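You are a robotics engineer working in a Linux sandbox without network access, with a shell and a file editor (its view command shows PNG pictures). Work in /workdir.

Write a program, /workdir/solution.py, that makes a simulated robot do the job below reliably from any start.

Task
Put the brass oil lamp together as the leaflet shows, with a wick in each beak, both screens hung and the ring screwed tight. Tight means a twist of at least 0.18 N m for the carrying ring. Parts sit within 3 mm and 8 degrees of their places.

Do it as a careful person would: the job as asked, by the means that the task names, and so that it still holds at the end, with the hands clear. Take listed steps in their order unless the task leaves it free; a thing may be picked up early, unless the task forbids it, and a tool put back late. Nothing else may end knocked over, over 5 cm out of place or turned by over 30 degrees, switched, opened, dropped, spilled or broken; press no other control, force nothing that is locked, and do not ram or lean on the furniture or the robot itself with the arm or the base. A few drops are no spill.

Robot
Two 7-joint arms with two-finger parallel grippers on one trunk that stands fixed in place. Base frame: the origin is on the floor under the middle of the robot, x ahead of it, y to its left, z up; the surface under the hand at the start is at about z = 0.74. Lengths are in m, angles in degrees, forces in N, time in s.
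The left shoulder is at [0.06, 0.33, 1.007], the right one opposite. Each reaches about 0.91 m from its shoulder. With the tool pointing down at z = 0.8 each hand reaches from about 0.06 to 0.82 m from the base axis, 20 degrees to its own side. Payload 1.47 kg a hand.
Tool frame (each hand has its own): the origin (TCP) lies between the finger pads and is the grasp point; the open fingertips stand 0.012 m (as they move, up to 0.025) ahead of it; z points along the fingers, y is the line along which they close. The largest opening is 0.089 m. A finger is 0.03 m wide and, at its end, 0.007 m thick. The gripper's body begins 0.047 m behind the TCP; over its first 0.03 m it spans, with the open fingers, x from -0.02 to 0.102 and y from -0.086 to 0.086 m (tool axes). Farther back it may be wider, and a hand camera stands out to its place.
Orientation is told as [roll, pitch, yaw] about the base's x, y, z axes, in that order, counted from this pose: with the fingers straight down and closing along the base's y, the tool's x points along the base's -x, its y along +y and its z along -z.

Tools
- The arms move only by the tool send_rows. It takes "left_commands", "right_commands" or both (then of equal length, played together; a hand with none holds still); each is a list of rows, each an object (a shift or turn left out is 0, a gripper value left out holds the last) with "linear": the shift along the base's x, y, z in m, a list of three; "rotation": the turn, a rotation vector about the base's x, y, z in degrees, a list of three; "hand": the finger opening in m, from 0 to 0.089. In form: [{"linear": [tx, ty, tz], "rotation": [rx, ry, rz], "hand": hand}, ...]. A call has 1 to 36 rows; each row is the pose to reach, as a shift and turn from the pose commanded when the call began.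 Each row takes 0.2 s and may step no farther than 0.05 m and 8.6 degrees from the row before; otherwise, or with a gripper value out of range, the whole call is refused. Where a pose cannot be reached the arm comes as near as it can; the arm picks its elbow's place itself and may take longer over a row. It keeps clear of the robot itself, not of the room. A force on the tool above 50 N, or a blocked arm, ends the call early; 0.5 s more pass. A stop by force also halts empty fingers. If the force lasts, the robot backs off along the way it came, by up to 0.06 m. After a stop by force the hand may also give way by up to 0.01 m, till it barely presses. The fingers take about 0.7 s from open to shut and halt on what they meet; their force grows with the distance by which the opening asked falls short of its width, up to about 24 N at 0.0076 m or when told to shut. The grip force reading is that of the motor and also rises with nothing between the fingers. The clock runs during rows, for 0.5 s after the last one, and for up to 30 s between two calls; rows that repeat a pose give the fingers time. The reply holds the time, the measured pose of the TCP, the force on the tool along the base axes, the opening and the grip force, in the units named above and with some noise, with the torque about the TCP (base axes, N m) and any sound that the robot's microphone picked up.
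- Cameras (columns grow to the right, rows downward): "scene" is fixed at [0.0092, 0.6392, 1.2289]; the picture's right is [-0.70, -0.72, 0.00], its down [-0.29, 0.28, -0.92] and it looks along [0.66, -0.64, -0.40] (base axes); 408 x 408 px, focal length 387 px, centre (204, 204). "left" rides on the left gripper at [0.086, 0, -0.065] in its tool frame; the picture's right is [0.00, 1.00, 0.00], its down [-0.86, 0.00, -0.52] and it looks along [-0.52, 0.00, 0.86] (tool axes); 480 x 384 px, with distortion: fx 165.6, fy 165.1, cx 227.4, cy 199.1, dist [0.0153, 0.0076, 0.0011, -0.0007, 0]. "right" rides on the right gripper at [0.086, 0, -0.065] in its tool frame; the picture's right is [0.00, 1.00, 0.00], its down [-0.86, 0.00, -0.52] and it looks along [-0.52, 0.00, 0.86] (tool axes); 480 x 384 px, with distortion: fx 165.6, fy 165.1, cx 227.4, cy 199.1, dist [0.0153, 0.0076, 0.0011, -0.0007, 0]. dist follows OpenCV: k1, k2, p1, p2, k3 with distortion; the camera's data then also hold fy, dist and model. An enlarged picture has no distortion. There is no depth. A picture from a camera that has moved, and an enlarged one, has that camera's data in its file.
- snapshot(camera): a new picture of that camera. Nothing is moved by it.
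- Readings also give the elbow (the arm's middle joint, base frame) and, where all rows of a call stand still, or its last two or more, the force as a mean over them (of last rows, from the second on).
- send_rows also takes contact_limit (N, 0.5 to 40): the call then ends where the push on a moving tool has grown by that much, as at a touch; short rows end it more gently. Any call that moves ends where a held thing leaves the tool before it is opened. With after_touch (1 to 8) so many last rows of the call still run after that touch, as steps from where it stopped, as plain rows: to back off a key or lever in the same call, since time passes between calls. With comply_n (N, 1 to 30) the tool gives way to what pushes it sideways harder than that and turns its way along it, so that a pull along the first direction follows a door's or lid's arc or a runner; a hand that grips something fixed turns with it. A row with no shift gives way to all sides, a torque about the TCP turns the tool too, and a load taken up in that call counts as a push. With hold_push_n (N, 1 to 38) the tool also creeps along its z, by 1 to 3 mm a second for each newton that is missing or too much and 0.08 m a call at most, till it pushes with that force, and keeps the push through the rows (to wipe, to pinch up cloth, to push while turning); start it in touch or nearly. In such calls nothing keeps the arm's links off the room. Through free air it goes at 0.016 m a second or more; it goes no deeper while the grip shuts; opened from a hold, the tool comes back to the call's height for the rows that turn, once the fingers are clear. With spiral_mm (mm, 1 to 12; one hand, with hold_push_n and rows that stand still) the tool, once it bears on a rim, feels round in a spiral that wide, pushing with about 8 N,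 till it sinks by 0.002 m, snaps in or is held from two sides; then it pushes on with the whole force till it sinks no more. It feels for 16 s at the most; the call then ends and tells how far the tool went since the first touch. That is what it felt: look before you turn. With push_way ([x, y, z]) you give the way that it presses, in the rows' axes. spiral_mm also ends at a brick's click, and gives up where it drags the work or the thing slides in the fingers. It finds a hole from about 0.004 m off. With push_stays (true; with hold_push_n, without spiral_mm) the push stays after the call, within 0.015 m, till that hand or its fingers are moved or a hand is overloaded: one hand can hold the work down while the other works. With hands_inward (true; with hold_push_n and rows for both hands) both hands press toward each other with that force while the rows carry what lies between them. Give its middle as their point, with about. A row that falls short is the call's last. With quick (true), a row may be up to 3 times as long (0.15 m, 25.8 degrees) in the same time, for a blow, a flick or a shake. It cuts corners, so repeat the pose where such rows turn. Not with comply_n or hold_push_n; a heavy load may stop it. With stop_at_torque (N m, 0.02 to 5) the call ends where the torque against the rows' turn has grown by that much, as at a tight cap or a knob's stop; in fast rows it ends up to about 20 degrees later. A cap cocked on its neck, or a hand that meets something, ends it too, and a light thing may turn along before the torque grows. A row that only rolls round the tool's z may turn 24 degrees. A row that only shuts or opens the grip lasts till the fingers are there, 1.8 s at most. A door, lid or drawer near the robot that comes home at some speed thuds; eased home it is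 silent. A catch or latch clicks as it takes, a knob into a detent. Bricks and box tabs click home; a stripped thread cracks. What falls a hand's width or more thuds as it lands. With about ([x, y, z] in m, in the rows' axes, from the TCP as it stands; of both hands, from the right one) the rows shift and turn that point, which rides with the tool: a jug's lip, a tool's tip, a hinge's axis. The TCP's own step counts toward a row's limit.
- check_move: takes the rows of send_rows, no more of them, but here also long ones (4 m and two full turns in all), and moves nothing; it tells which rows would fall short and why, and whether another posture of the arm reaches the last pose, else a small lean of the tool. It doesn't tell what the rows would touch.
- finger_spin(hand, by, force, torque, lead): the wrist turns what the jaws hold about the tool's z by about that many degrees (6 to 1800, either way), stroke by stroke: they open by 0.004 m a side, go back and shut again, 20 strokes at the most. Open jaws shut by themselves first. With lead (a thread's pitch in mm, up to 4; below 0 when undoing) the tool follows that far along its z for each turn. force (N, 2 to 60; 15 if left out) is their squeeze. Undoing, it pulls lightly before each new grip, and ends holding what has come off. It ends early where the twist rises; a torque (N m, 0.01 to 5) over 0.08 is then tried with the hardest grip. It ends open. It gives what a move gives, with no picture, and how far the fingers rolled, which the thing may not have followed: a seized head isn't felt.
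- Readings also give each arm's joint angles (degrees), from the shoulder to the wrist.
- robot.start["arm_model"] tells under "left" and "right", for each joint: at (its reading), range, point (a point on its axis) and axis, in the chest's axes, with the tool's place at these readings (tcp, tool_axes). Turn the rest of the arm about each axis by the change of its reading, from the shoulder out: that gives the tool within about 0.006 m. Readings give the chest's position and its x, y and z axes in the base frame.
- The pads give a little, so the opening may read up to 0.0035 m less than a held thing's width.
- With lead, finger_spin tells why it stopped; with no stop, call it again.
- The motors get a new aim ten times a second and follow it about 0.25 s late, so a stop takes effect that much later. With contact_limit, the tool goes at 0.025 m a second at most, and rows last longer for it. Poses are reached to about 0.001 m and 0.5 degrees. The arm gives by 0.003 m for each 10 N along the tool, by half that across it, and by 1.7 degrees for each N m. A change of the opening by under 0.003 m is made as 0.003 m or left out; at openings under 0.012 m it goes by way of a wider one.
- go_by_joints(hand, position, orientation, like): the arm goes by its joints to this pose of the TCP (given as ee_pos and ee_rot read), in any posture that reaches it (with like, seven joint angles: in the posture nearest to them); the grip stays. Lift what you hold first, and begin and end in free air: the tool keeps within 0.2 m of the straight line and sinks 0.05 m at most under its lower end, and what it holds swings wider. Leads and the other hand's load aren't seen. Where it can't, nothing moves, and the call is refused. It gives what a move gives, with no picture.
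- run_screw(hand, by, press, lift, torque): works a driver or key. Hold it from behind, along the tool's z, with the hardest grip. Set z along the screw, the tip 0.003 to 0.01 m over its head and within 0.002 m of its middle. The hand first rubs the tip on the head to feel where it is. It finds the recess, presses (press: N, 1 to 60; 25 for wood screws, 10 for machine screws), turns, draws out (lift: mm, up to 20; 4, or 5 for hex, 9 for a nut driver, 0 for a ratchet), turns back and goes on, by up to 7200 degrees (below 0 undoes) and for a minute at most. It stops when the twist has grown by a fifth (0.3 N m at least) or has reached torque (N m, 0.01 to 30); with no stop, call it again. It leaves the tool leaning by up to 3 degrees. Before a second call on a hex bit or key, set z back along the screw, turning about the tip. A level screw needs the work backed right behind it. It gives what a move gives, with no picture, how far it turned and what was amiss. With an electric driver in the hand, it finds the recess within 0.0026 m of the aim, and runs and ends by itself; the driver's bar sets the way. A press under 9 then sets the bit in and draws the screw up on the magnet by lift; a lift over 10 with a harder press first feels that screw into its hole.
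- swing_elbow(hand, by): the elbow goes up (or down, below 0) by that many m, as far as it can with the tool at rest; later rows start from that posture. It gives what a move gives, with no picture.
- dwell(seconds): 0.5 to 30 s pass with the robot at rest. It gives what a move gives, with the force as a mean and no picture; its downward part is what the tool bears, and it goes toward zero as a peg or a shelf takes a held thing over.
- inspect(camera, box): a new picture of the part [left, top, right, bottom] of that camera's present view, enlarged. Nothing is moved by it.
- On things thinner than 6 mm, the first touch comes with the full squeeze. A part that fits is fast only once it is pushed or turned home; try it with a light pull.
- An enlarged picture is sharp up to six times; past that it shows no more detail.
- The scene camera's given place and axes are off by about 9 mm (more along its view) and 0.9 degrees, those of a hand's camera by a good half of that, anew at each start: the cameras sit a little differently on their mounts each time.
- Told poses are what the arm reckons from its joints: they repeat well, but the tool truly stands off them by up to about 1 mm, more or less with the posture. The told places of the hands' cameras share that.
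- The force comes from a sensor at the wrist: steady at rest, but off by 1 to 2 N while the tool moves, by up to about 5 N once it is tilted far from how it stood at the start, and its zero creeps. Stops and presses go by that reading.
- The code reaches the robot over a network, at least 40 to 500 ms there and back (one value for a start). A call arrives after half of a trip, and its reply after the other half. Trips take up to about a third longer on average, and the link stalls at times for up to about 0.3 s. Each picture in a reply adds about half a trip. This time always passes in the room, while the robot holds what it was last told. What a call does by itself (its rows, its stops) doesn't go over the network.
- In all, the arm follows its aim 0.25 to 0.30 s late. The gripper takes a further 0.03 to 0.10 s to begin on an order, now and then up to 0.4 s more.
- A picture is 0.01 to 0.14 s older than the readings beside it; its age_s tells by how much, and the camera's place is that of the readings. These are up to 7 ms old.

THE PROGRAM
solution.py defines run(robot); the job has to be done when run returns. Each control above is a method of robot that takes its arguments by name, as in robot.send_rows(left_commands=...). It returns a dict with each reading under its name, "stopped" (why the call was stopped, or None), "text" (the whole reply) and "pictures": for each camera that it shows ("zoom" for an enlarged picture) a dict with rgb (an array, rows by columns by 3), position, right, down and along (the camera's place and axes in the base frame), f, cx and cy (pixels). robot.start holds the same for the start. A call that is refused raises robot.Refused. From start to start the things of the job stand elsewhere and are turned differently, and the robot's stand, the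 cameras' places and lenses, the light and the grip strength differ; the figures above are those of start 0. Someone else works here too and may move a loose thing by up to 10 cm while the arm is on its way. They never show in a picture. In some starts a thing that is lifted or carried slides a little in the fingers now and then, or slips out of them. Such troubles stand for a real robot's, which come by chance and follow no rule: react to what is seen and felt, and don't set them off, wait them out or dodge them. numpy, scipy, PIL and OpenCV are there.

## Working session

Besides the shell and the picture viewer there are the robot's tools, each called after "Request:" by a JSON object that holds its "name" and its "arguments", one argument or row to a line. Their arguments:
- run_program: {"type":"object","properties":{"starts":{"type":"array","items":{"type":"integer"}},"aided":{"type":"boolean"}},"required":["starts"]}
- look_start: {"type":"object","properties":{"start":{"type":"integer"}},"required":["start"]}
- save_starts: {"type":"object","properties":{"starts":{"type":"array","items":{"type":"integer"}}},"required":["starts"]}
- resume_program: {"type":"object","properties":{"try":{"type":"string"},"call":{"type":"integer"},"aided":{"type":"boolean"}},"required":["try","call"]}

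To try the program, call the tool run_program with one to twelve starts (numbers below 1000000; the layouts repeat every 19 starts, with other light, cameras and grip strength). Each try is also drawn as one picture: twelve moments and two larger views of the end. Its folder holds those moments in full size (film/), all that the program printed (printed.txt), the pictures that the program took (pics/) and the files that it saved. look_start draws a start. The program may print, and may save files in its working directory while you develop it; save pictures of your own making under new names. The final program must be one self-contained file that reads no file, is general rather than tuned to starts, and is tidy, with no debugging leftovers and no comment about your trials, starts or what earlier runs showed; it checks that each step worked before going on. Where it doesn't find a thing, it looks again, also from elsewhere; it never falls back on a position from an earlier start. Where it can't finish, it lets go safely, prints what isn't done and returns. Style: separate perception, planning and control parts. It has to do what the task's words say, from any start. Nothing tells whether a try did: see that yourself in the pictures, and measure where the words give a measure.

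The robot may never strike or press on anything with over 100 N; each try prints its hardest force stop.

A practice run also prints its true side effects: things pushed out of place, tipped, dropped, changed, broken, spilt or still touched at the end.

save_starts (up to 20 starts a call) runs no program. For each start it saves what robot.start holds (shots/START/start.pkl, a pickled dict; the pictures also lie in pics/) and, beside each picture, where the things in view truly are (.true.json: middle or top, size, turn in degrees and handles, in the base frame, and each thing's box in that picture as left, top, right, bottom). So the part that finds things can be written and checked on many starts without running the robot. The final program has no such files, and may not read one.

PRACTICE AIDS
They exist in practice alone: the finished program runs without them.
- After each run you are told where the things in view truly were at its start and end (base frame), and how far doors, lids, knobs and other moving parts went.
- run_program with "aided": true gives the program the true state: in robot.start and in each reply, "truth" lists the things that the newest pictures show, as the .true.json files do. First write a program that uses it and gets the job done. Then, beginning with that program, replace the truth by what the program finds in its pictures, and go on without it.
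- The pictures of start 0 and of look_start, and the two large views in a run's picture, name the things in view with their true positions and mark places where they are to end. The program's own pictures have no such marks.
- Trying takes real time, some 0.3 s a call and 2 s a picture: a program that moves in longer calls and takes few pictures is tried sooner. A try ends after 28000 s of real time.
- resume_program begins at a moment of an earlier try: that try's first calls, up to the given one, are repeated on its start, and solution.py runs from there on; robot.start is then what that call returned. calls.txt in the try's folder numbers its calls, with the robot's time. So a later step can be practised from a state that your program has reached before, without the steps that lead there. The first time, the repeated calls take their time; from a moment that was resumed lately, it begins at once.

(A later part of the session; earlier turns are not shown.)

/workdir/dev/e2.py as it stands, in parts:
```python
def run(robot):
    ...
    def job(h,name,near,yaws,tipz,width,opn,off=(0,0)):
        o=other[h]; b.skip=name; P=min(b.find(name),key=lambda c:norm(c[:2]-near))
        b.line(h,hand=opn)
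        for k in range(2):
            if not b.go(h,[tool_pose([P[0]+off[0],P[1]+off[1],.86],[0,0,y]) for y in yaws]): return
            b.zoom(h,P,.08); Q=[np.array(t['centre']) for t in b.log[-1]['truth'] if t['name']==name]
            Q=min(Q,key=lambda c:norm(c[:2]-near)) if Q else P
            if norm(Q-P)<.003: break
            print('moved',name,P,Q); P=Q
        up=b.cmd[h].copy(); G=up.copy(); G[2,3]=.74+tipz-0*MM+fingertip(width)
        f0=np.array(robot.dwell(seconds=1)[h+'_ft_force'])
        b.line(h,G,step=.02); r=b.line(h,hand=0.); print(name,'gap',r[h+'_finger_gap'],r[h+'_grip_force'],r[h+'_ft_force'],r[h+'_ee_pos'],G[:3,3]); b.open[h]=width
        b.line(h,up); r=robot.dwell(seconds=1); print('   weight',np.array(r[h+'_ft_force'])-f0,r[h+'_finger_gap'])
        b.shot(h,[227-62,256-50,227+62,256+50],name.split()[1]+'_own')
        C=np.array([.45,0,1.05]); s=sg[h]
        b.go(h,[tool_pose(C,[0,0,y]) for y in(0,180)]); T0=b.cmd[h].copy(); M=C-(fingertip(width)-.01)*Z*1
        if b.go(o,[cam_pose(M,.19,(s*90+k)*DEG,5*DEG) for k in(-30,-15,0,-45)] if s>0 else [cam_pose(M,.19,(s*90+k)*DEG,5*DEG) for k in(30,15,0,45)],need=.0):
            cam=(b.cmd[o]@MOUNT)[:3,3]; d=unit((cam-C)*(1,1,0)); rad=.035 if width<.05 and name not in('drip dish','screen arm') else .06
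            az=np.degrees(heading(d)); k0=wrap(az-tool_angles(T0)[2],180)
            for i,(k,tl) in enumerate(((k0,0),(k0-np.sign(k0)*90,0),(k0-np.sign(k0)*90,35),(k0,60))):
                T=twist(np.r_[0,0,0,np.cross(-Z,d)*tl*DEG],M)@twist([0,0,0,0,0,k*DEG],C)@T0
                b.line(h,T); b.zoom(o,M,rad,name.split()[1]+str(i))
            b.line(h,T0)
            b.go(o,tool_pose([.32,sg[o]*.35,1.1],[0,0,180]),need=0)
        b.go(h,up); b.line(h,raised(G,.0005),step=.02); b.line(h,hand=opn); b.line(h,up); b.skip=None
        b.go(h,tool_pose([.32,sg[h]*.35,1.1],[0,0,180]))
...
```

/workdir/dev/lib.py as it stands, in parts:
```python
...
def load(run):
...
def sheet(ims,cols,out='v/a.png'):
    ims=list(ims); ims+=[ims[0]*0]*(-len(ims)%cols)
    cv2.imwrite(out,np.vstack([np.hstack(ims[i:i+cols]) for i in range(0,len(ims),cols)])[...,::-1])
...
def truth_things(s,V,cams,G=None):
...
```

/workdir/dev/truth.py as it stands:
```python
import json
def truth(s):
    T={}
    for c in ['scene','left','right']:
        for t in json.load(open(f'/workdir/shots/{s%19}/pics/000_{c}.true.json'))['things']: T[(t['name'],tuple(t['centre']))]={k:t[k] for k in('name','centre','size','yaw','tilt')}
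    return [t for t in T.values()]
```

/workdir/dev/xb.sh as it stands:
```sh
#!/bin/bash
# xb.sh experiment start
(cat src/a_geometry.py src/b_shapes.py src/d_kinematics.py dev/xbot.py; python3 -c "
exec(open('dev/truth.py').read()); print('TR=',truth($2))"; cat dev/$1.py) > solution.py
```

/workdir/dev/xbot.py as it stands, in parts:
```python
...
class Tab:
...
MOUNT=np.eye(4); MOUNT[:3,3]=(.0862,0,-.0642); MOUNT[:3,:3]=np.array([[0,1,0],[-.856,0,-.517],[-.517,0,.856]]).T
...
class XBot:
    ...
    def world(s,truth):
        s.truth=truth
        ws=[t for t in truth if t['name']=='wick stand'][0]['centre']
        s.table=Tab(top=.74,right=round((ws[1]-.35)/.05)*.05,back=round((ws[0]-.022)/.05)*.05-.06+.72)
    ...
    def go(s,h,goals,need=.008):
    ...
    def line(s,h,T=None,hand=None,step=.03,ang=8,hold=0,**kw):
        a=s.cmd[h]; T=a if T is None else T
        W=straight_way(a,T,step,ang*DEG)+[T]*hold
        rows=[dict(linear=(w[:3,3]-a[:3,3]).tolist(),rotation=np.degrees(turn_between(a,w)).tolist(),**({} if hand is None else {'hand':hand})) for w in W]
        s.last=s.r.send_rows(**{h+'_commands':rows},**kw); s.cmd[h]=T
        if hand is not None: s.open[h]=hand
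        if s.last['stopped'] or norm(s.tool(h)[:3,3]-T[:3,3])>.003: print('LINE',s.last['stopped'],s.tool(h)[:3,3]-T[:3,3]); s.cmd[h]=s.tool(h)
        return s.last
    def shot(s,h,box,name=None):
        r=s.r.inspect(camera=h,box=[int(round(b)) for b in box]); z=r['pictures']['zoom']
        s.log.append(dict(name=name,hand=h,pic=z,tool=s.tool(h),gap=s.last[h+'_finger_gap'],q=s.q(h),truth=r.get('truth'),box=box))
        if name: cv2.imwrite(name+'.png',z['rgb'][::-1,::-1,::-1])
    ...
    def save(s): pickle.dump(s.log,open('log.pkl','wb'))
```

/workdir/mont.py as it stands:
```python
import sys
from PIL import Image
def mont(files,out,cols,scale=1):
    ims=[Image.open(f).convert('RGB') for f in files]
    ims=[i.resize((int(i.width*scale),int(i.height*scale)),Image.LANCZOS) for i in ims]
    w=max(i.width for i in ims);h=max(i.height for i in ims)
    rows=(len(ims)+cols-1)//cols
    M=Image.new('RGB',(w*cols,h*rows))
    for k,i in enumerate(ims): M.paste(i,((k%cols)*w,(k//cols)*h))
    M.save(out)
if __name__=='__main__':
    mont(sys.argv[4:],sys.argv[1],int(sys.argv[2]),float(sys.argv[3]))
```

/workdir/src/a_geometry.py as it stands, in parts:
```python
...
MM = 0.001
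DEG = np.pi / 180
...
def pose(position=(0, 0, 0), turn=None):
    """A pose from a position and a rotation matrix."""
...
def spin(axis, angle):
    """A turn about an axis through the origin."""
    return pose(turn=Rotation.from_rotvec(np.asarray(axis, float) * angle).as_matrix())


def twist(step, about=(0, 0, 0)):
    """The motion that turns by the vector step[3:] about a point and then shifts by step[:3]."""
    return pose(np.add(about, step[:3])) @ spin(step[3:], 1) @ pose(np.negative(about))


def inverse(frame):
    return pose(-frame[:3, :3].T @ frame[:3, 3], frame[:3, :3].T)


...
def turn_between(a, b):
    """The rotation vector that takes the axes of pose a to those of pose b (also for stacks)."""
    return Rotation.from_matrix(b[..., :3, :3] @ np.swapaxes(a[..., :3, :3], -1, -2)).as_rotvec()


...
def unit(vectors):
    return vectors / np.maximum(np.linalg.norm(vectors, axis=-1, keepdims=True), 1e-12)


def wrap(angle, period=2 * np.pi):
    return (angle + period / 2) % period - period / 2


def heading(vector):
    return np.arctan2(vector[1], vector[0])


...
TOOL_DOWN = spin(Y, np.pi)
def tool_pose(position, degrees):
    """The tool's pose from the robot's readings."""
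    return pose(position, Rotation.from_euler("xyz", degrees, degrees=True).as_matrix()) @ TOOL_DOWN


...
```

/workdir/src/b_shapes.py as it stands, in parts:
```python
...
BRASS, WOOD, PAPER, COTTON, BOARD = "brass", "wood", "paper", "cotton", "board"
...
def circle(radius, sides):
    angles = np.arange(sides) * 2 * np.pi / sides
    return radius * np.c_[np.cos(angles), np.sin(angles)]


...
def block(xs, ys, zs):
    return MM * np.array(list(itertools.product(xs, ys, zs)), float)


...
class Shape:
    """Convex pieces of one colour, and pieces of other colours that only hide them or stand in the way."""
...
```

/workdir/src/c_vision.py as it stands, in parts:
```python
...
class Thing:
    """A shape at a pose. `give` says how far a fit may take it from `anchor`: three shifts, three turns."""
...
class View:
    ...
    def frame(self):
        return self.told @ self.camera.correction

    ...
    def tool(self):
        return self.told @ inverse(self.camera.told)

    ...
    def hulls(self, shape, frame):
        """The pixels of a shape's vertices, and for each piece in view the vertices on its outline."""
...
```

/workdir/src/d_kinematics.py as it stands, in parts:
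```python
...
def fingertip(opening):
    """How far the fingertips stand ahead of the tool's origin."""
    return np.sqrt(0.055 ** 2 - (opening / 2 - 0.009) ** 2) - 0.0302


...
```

View /workdir/v/a.png

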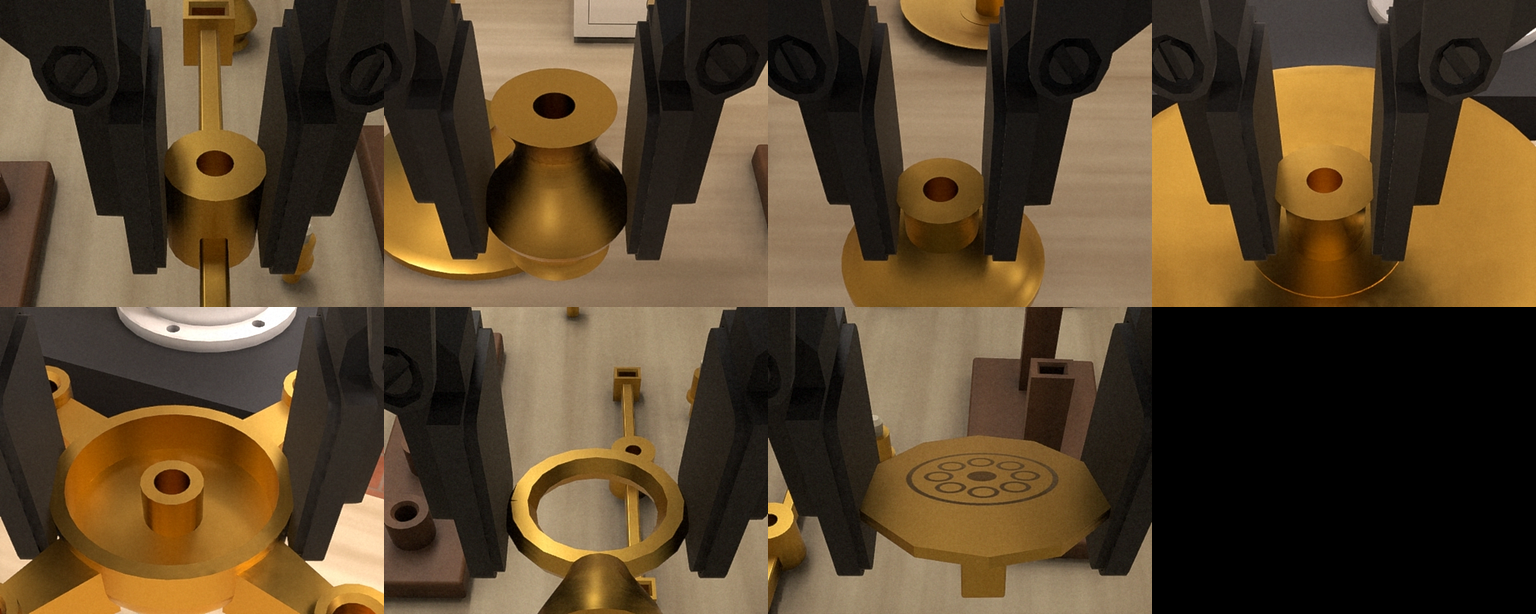

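```bash
cd /workdir && sed -i 's/cam_pose(M,.19,/cam_pose(M,.245,/g; /^    h=.left.; b.skip=.lamp foot/,/^    b.line(h,pose((0,.17/d' dev/e2.py && sed -i 's/rad=.035 if/rad=.03 if/' dev/e2.py && tail -4 dev/e2.py | cut -c1-100 && dev/xb.sh e2 5
```

```text
    job('left','oil font',(.339,.436),(-112+45+90,-112+45-90),.02,.054,.07)
    job('left','domed cover',(.626,.225),(0,180),.017,.02,.04)
    job('right','screen arm',(.371,-.224),(90,-90),.004,.021,.04)
    b.save()
```

Request:
{"name": "run_program", "arguments": {
  "starts": [5],
  "aided": true
}}

```text
start 5: the program ran to its end; ended at 369 s after 202 calls; force stops 0; side effects: none; picture: runs/012_start5/film.png
truly, at the start (base frame, m): lamp foot middle [0.502, 0.061, 0.844], turned -177.0 degrees; lamp baluster middle [0.389, 0.017, 0.759], turned 150.0 degrees; drip dish middle [0.347, 0.248, 0.75], turned 25.0 degrees; brass bead middle [0.227, 0.198, 0.75], turned 157.0 degrees; oil font middle [0.339, 0.436, 0.755], turned -112.0 degrees; wick holder middle [0.41, -0.169, 0.757], turned -102.0 degrees; wick holder middle [0.21, 0.111, 0.757], turned 107.0 degrees; wick holder middle [0.339, -0.063, 0.757], turned 28.0 degrees; domed cover middle [0.626, 0.225, 0.753], turned 94.0 degrees; screen arm middle [0.371, -0.224, 0.751], turned -90.0 degrees; lamp screen middle [0.461, -0.295, 0.746], turned 93.0 degrees; lamp screen middle [0.42, -0.392, 0.746], turned -67.0 degrees; carrying ring middle [0.35, -0.348, 0.748], turned -179.0 degrees; screen rest middle [0.487, -0.15, 0.772], turned -90.0 degrees; wick stand middle [0.272, -0.2, 0.753], turned -90.0 degrees; leaflet middle [0.727, -0.194, 0.873], turned -90.0 degrees
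truly, at the end (base frame, m): lamp foot middle [0.502, 0.061, 0.844], turned -177.0 degrees; lamp baluster middle [0.39, 0.018, 0.759], turned 157.0 degrees; drip dish middle [0.347, 0.249, 0.75], turned 23.0 degrees; brass bead middle [0.227, 0.198, 0.75], turned 157.0 degrees; oil font middle [0.34, 0.437, 0.755], turned -112.0 degrees; wick holder middle [0.41, -0.169, 0.757], turned -102.0 degrees; wick holder middle [0.21, 0.111, 0.757], turned 107.0 degrees; wick holder middle [0.339, -0.063, 0.757], turned 28.0 degrees; wick holder middle [0.212, -0.258, 0.757], turned 77.0 degrees; domed cover middle [0.626, 0.226, 0.753], turned 94.0 degrees; screen arm middle [0.371, -0.224, 0.751], turned -91.0 degrees; lamp screen middle [0.462, -0.294, 0.746], turned 93.0 degrees; lamp screen middle [0.42, -0.392, 0.746], turned -67.0 degrees; carrying ring middle [0.35, -0.348, 0.748], turned -179.0 degrees; wick stand middle [0.272, -0.2, 0.753], turned -90.0 degrees; screen rest middle [0.487, -0.15, 0.772], turned -90.0 degrees
lamp screen gap 0.048 25.2 [0.0, -0.1, 0.1] [0.4611, -0.2917, 0.766] [ 0.4617 -0.2916  0.7657]
   weight [ 0.1  0.  -0.5] 0.048
carrying ring gap 0.0408 25.6 [0.2, -0.1, 0.4] [0.3497, -0.3412, 0.7649] [ 0.35   -0.341   0.7651]
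   weight [ 0.3  0.  -0.9] 0.0408
lamp baluster gap 0.0328 25.7 [-0.2, 0.3, 0.5] [0.3887, 0.0168, 0.7721] [0.389  0.017  0.7722]
   weight [-0.1  0.  -1.3] 0.0328
drip dish gap 0.022 26.2 [-0.1, 0.0, 0.4] [0.3466, 0.2479, 0.774] [0.347  0.248  0.7738]
   weight [ 0.2  0.1 -1.7] 0.022
REFUSED it found no way there; nothing moved [ -28.    29.    86.6   94.3  -29.2   84.8 -118.8] [-10.6105 -27.2797  28.0528 159.2543  17.265   46.5424   2.6624]
REFUSED it found no way there; nothing moved [ -28.    29.    86.6   94.3  -29.2   84.8 -118.8] [-26.6123 -32.836   44.5725 158.3269  29.6139  50.349   -6.9359]
oil font gap 0.052 26.2 [0.3, 0.0, 0.3] [0.3388, 0.4363, 0.7815] [0.339  0.436  0.7818]
   weight [ 0.3  0.  -2.6] 0.052
LINE None [0.0011 0.0001 0.0039]
LINE None [-0.0011 -0.0003 -0.0035]
domed cover gap 0.0208 26.3 [-0.3, 0.0, 0.5] [0.6258, 0.225, 0.7824] [0.626  0.225  0.7818]
   weight [-0.2  0.  -0.7] 0.0208
screen arm gap 0.0208 25.6 [0.3, -0.2, 0.4] [0.3707, -0.2242, 0.7688] [ 0.371  -0.224   0.7688]
   weight [ 0.2 -0.2 -1.2] 0.0208
```

```bash
cd /workdir && R=runs/012_start5; python3 mont.py v/a.png 4 0.8 $R/screen[0-3].png $R/ring[023].png $R/baluster[03].png $R/dish[03].png $R/font[03].png $R/cover3.png $R/arm[03].png
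```

```text
(no output)
```

View /workdir/v/a.png

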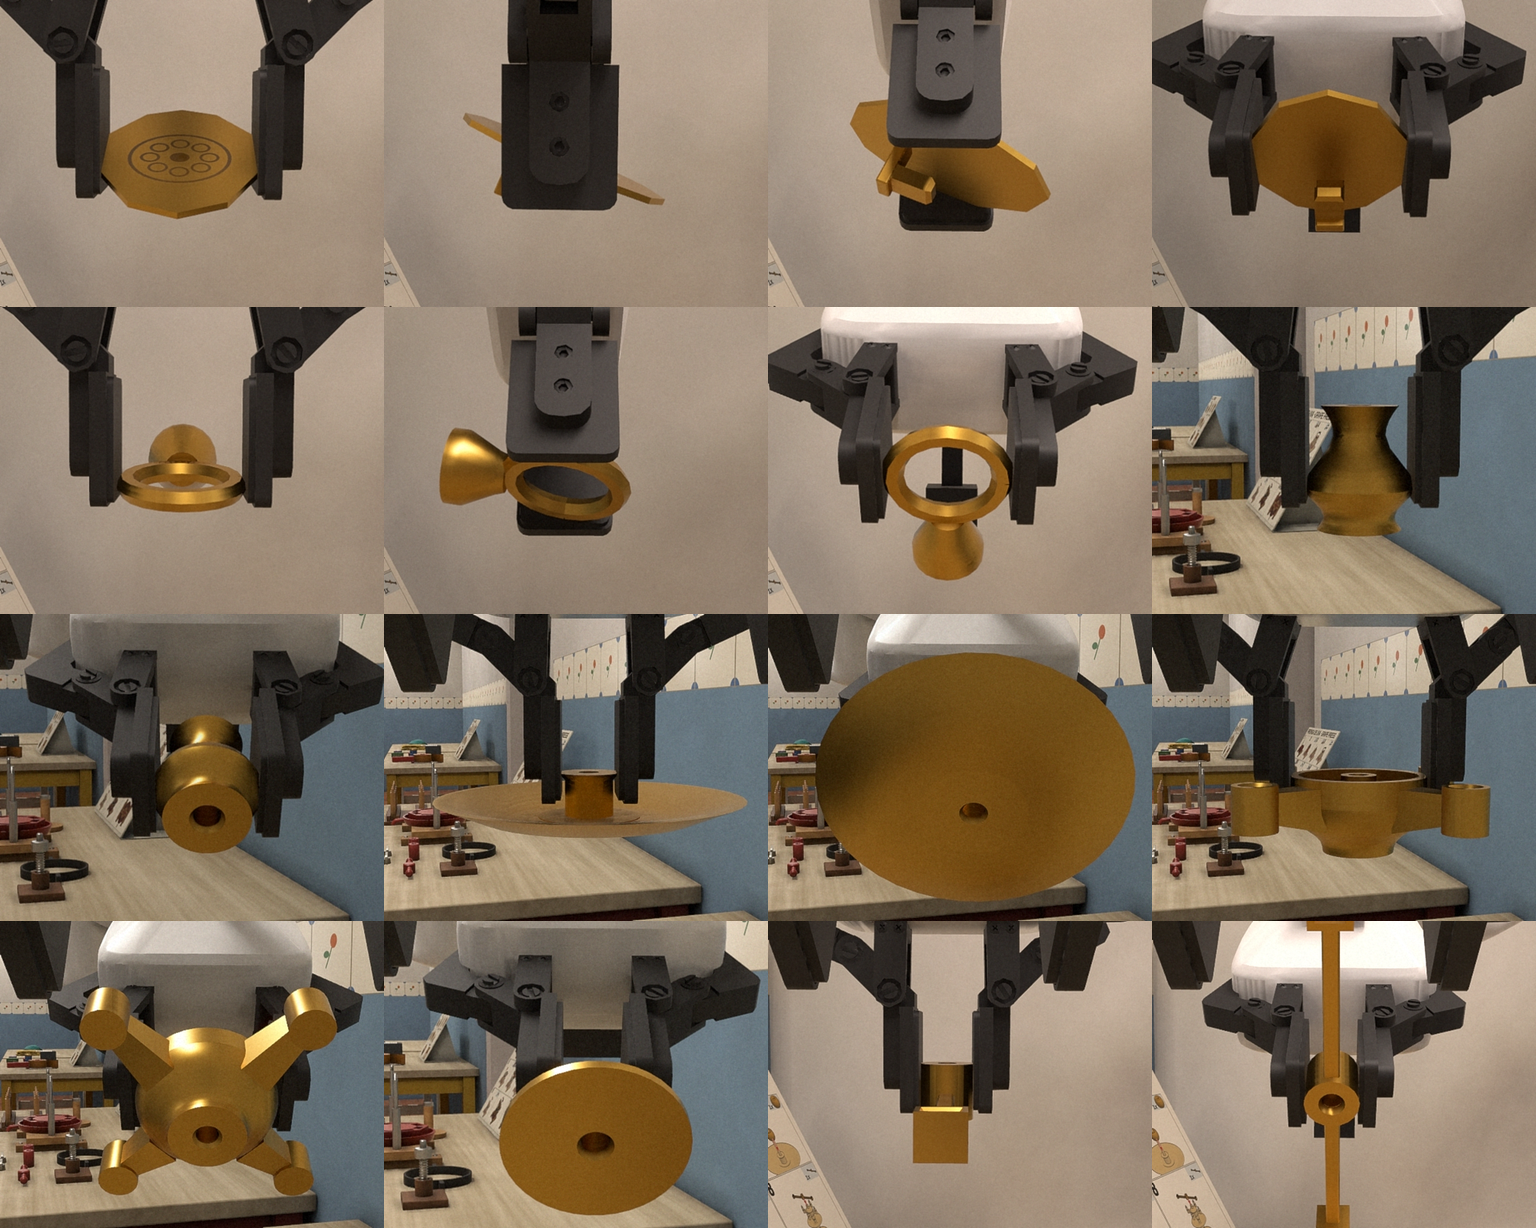

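```bash
cd /workdir && cat > dev/t2.py <<'E'
exec(open('/workdir/dev/lib.py').read())
def p(v,n=None): return v
exec(open('dev/models.txt').read())
SCREEN = Shape(BRASS, [
    MM * np.array([(x, y * 25.2, z * 34) for z, y in circle(1, 10) for x in (-1.8, 0)]),
    block((-19, -1.8), (-4.4, 4.4), (12, 15.6)), MM*np.array([(-14.4+a*w,b*(w+1.5),z) for w,z in ((2.2,12),(2.2,1),(1.2,-.7)) for a in(-1,1) for b in(-1,1)])])
V,cams=load('012_start5'); S=[v for v in V if v.name is None and v.f<500]
print(len(S))
th=truth_things(5,S,cams)
for h,c in cams.items(): print(h,c.correction[:3,3]*1000,np.degrees(turn_between(np.eye(4),c.correction)))
W={v.name:v for v in V}
calls=open('runs/012_start5/calls.txt').read().split('\n'); 
F0=pose((.46167,-.29162,.7548),Rotation.from_euler('ZYX',[93.5,-67.28,0],degrees=True).as_matrix())
own=W['screen_own']; G=own.tool.copy(); G[2,3]=.7657; grip=inverse(G)@F0
C=np.array([.45,0,1.05]); M=C-(fingertip(.048)-.01)*Z; ims=[]
v=W['screen0']; d=unit((v.frame[:3,3]-C)*(1,1,0)); az=np.degrees(heading(d)); k0=wrap(az,180)
for i,(k,tl) in enumerate(((k0,0),(k0-np.sign(k0)*90,0),(k0-np.sign(k0)*90,35),(k0,60))):
    v=W[f'screen{i}']; best=None
    for y in(0,180):
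        T=twist(np.r_[0,0,0,np.cross(-Z,d)*tl*DEG],M)@twist([0,0,0,0,0,k*DEG],C)@tool_pose(C,[0,0,y])
        t=Thing('s',SCREEN,T@grip,np.array([.003]*3+[.02]*3)); fit([t],[v],[t],(5,3,2,1,1,.7))
        if best is None or t.support>best.support: best=t
    t=best; print(t.support); K=4
    im=cv2.resize(v.rgb,None,fx=K,fy=K,interpolation=cv2.INTER_CUBIC); px,hs=v.hulls(t.shape,t.frame); px=(px+.5)*K-.5
    for h in hs.values(): cv2.polylines(im,[np.round(px[h]*8).astype(np.int32)],True,(0,255,255),1,cv2.LINE_AA,3)
    for q in px[20:]: cv2.circle(im,np.round(q).astype(int),2,(255,0,0),-1)
    c=px[20:].mean(0).astype(int); ims.append(im[c[1]-250:c[1]+250,c[0]-250:c[0]+250][::-1,::-1])
sheet(ims[1:],3)
E
python3 dev/t2.py
```

```text
15
left [-4.4   1.18 -3.06] [ 0.09  0.01 -0.5 ]
right [ 5.18  4.45 -0.42] [ 0.29  0.14 -0.01]
0.9005822268399325
0.1843355787986236
0.7650602409638554
0.9307198748492554
```

View /workdir/v/a.png

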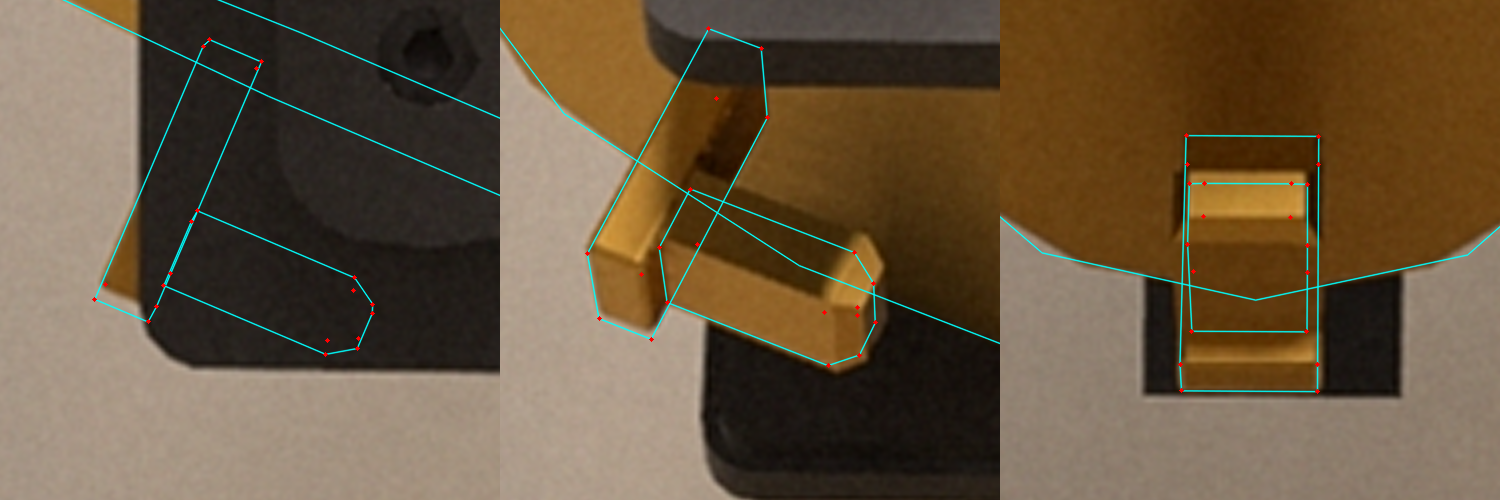

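```bash
cd /workdir && cat > dev/t3.py <<'E'
exec(open('/workdir/dev/lib.py').read())
V,cams=load('010_start4')
ims=[cv2.resize(v.rgb[::-1,::-1] if v.frame[0,1]>0 else v.rgb,None,fx=.66,fy=.66,interpolation=cv2.INTER_AREA) for v in V]
print([ (round(v.f),(v.frame[:3,3]*100).round()) for v in V[:2]])
sheet(ims,6)
import pickle
for s in range(19):
    st=pickle.load(open(f'shots/{s}/start.pkl','rb')); print(s,st['left_ee_pos'],st['right_ee_pos'],st['right_elbow'][1],st['chest position'],end=' | ')
E
python3 dev/t3.py
```

```text
[(170, array([ 31.,  22., 118.])), (170, array([ 31., -20., 118.]))]
0 [0.4389, 0.1471, 1.0496] [0.4361, -0.1544, 1.0363] -0.405 [-0.0001, 0.0001, 1.0069] | 1 [0.4522, 0.0969, 1.0329] [0.4091, -0.3436, 1.0315] -0.1769 [-0.0, 0.0, 1.0071] | 2 [0.4415, 0.1385, 0.9851] [0.4234, -0.1871, 1.0859] -0.44 [0.0, 0.0, 1.0071] | 3 [0.39, 0.0378, 1.0895] [0.3839, -0.2587, 1.0588] -0.507 [-0.0, 0.0001, 1.0071] | 4 [0.4877, 0.2173, 0.9969] [0.6033, -0.2049, 0.985] -0.362 [0.0001, -0.0001, 1.0068] | 5 [0.4554, 0.2584, 1.0768] [0.4402, -0.142, 1.0135] -0.3891 [-0.0, -0.0001, 1.007] | 6 [0.4585, 0.0625, 1.0172] [0.4132, -0.3622, 1.0941] -0.5669 [-0.0002, 0.0001, 1.007] | 7 [0.3717, 0.1236, 1.0899] [0.3621, -0.1487, 1.0851] -0.415 [-0.0, -0.0001, 1.007] | 8 [0.4457, 0.125, 1.0272] [0.3913, -0.2466, 1.0532] -0.4981 [0.0, 0.0001, 1.0071] | 9 [0.4627, 0.0105, 1.0668] [0.394, -0.3391, 1.0716] -0.1888 [0.0, 0.0001, 1.007] | 10 [0.3644, 0.1437, 1.0934] [0.4361, -0.2433, 1.0298] -0.5161 [-0.0, -0.0, 1.0071] | 11 [0.4793, 0.1788, 0.9856] [0.5749, -0.3091, 1.0069] -0.483 [0.0, -0.0002, 1.0071] | 12 [0.4454, 0.1251, 0.9839] [0.5589, -0.3522, 1.0176] -0.4871 [0.0001, -0.0, 1.0069] | 13 [0.3805, 0.092, 1.059] [0.3982, -0.236, 1.075] -0.4871 [-0.0001, 0.0001, 1.007] | 14 [0.4554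, 0.079, 1.0162] [0.3976, -0.2364, 1.0487] -0.4909 [0.0, -0.0001, 1.0067] | 15 [0.4599, 0.0509, 0.9912] [0.431, -0.4741, 1.0226] -0.2309 [0.0001, -0.0001, 1.0071] | 16 [0.3791, 0.097, 1.0845] [0.3886, -0.2514, 1.091] -0.4969 [0.0001, 0.0001, 1.0071] | 17 [0.4595, 0.0521, 0.9953] [0.3865, -0.2552, 1.094] -0.4999 [-0.0001, -0.0002, 1.007] | 18 [0.3827, 0.0828, 1.08] [0.3986, -0.3782, 1.0866] -0.1963 [0.0001, 0.0, 1.007] | 
```

View /workdir/v/a.png

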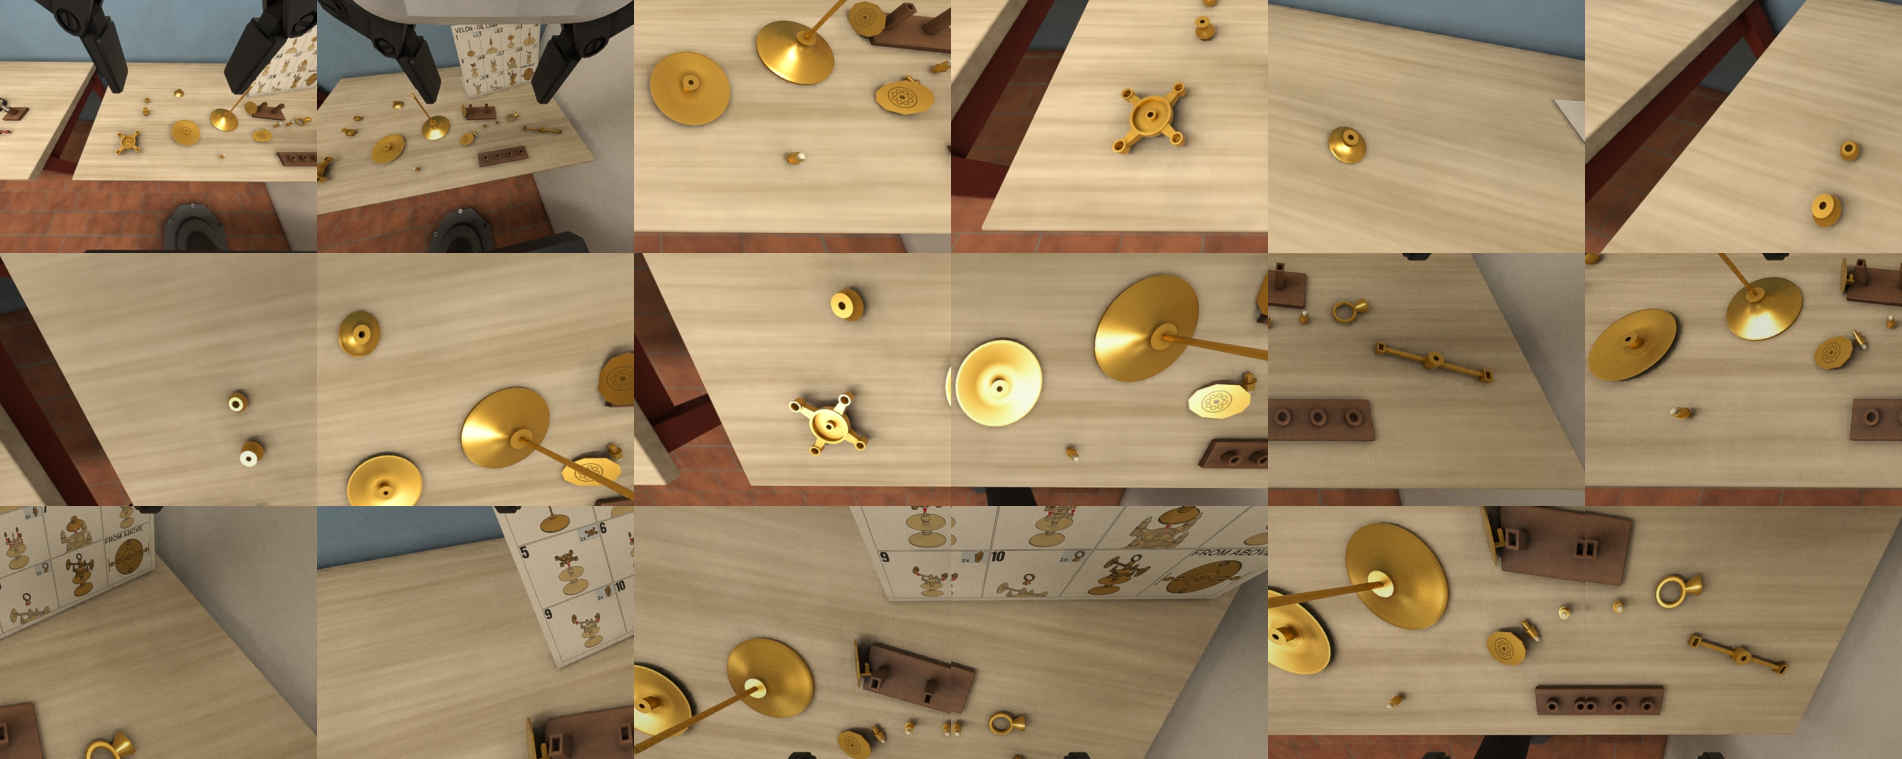

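```bash
cd /workdir && cat > dev/e1.py <<'E'
def run(robot):
    b=XBot(robot); T=robot.start['truth']
    b.truth=[]; b.table=Tab(top=.74,right=min(-.55,robot.start['right_elbow'][1]-.12),back=.9)
    for h in('left','right'):
        U=b.cmd[h].copy(); U[2,3]=max(U[2,3],1.09); b.line(h,U)
    b.go('left',[tool_pose([.40,.25,1.12],[0,0,y]) for y in(0,10)])
    b.go('right',[tool_pose([.40,-.25,1.12],[0,0,y]) for y in(0,-10)])
    b.shot('left',[0,0,480,384]); b.shot('right',[0,0,480,384])
    U={}
    for t in T+b.log[0]['truth']+b.log[1]['truth']: U[t['name'],tuple(t['centre'])]=t
    b.world([t for t in U.values() if t['name']!='leaflet'])
    x0=b.table.back-.72; y0=b.table.right
    b.go('right',tool_pose([.3,-.36,1.12],[0,0,0]))
    for h,y,s in(('left',y0+.86,1),('right',y0+.38,-1)):
        for x,dy0,yaw,el in((x0+.02,0,0,58),(x0+.14,-.07,10,50),(x0+.47,-.03,170,66),(x0+.30,.03,180,59)):
            G=[]
            for dy in (0,10,20):
              for back in(0,.04,.08):
                T=spin(Z,s*(yaw+dy)*DEG)@spin(Y,(el-58.87)*DEG)@TOOL_DOWN
                G.append(pose(np.array([x-back,y+s*dy0,1.125])-T[:3,:3]@MOUNT[:3,3])@T)
            if b.go(h,G):
                b.shot(h,[32,70,232,230]); b.shot(h,[222,70,422,230])
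        b.go(h,tool_pose([.32,s*.4,1.1],[0,0,180]))
    b.save()
E
dev/xb.sh e1 0
```

```text
(no output)
```

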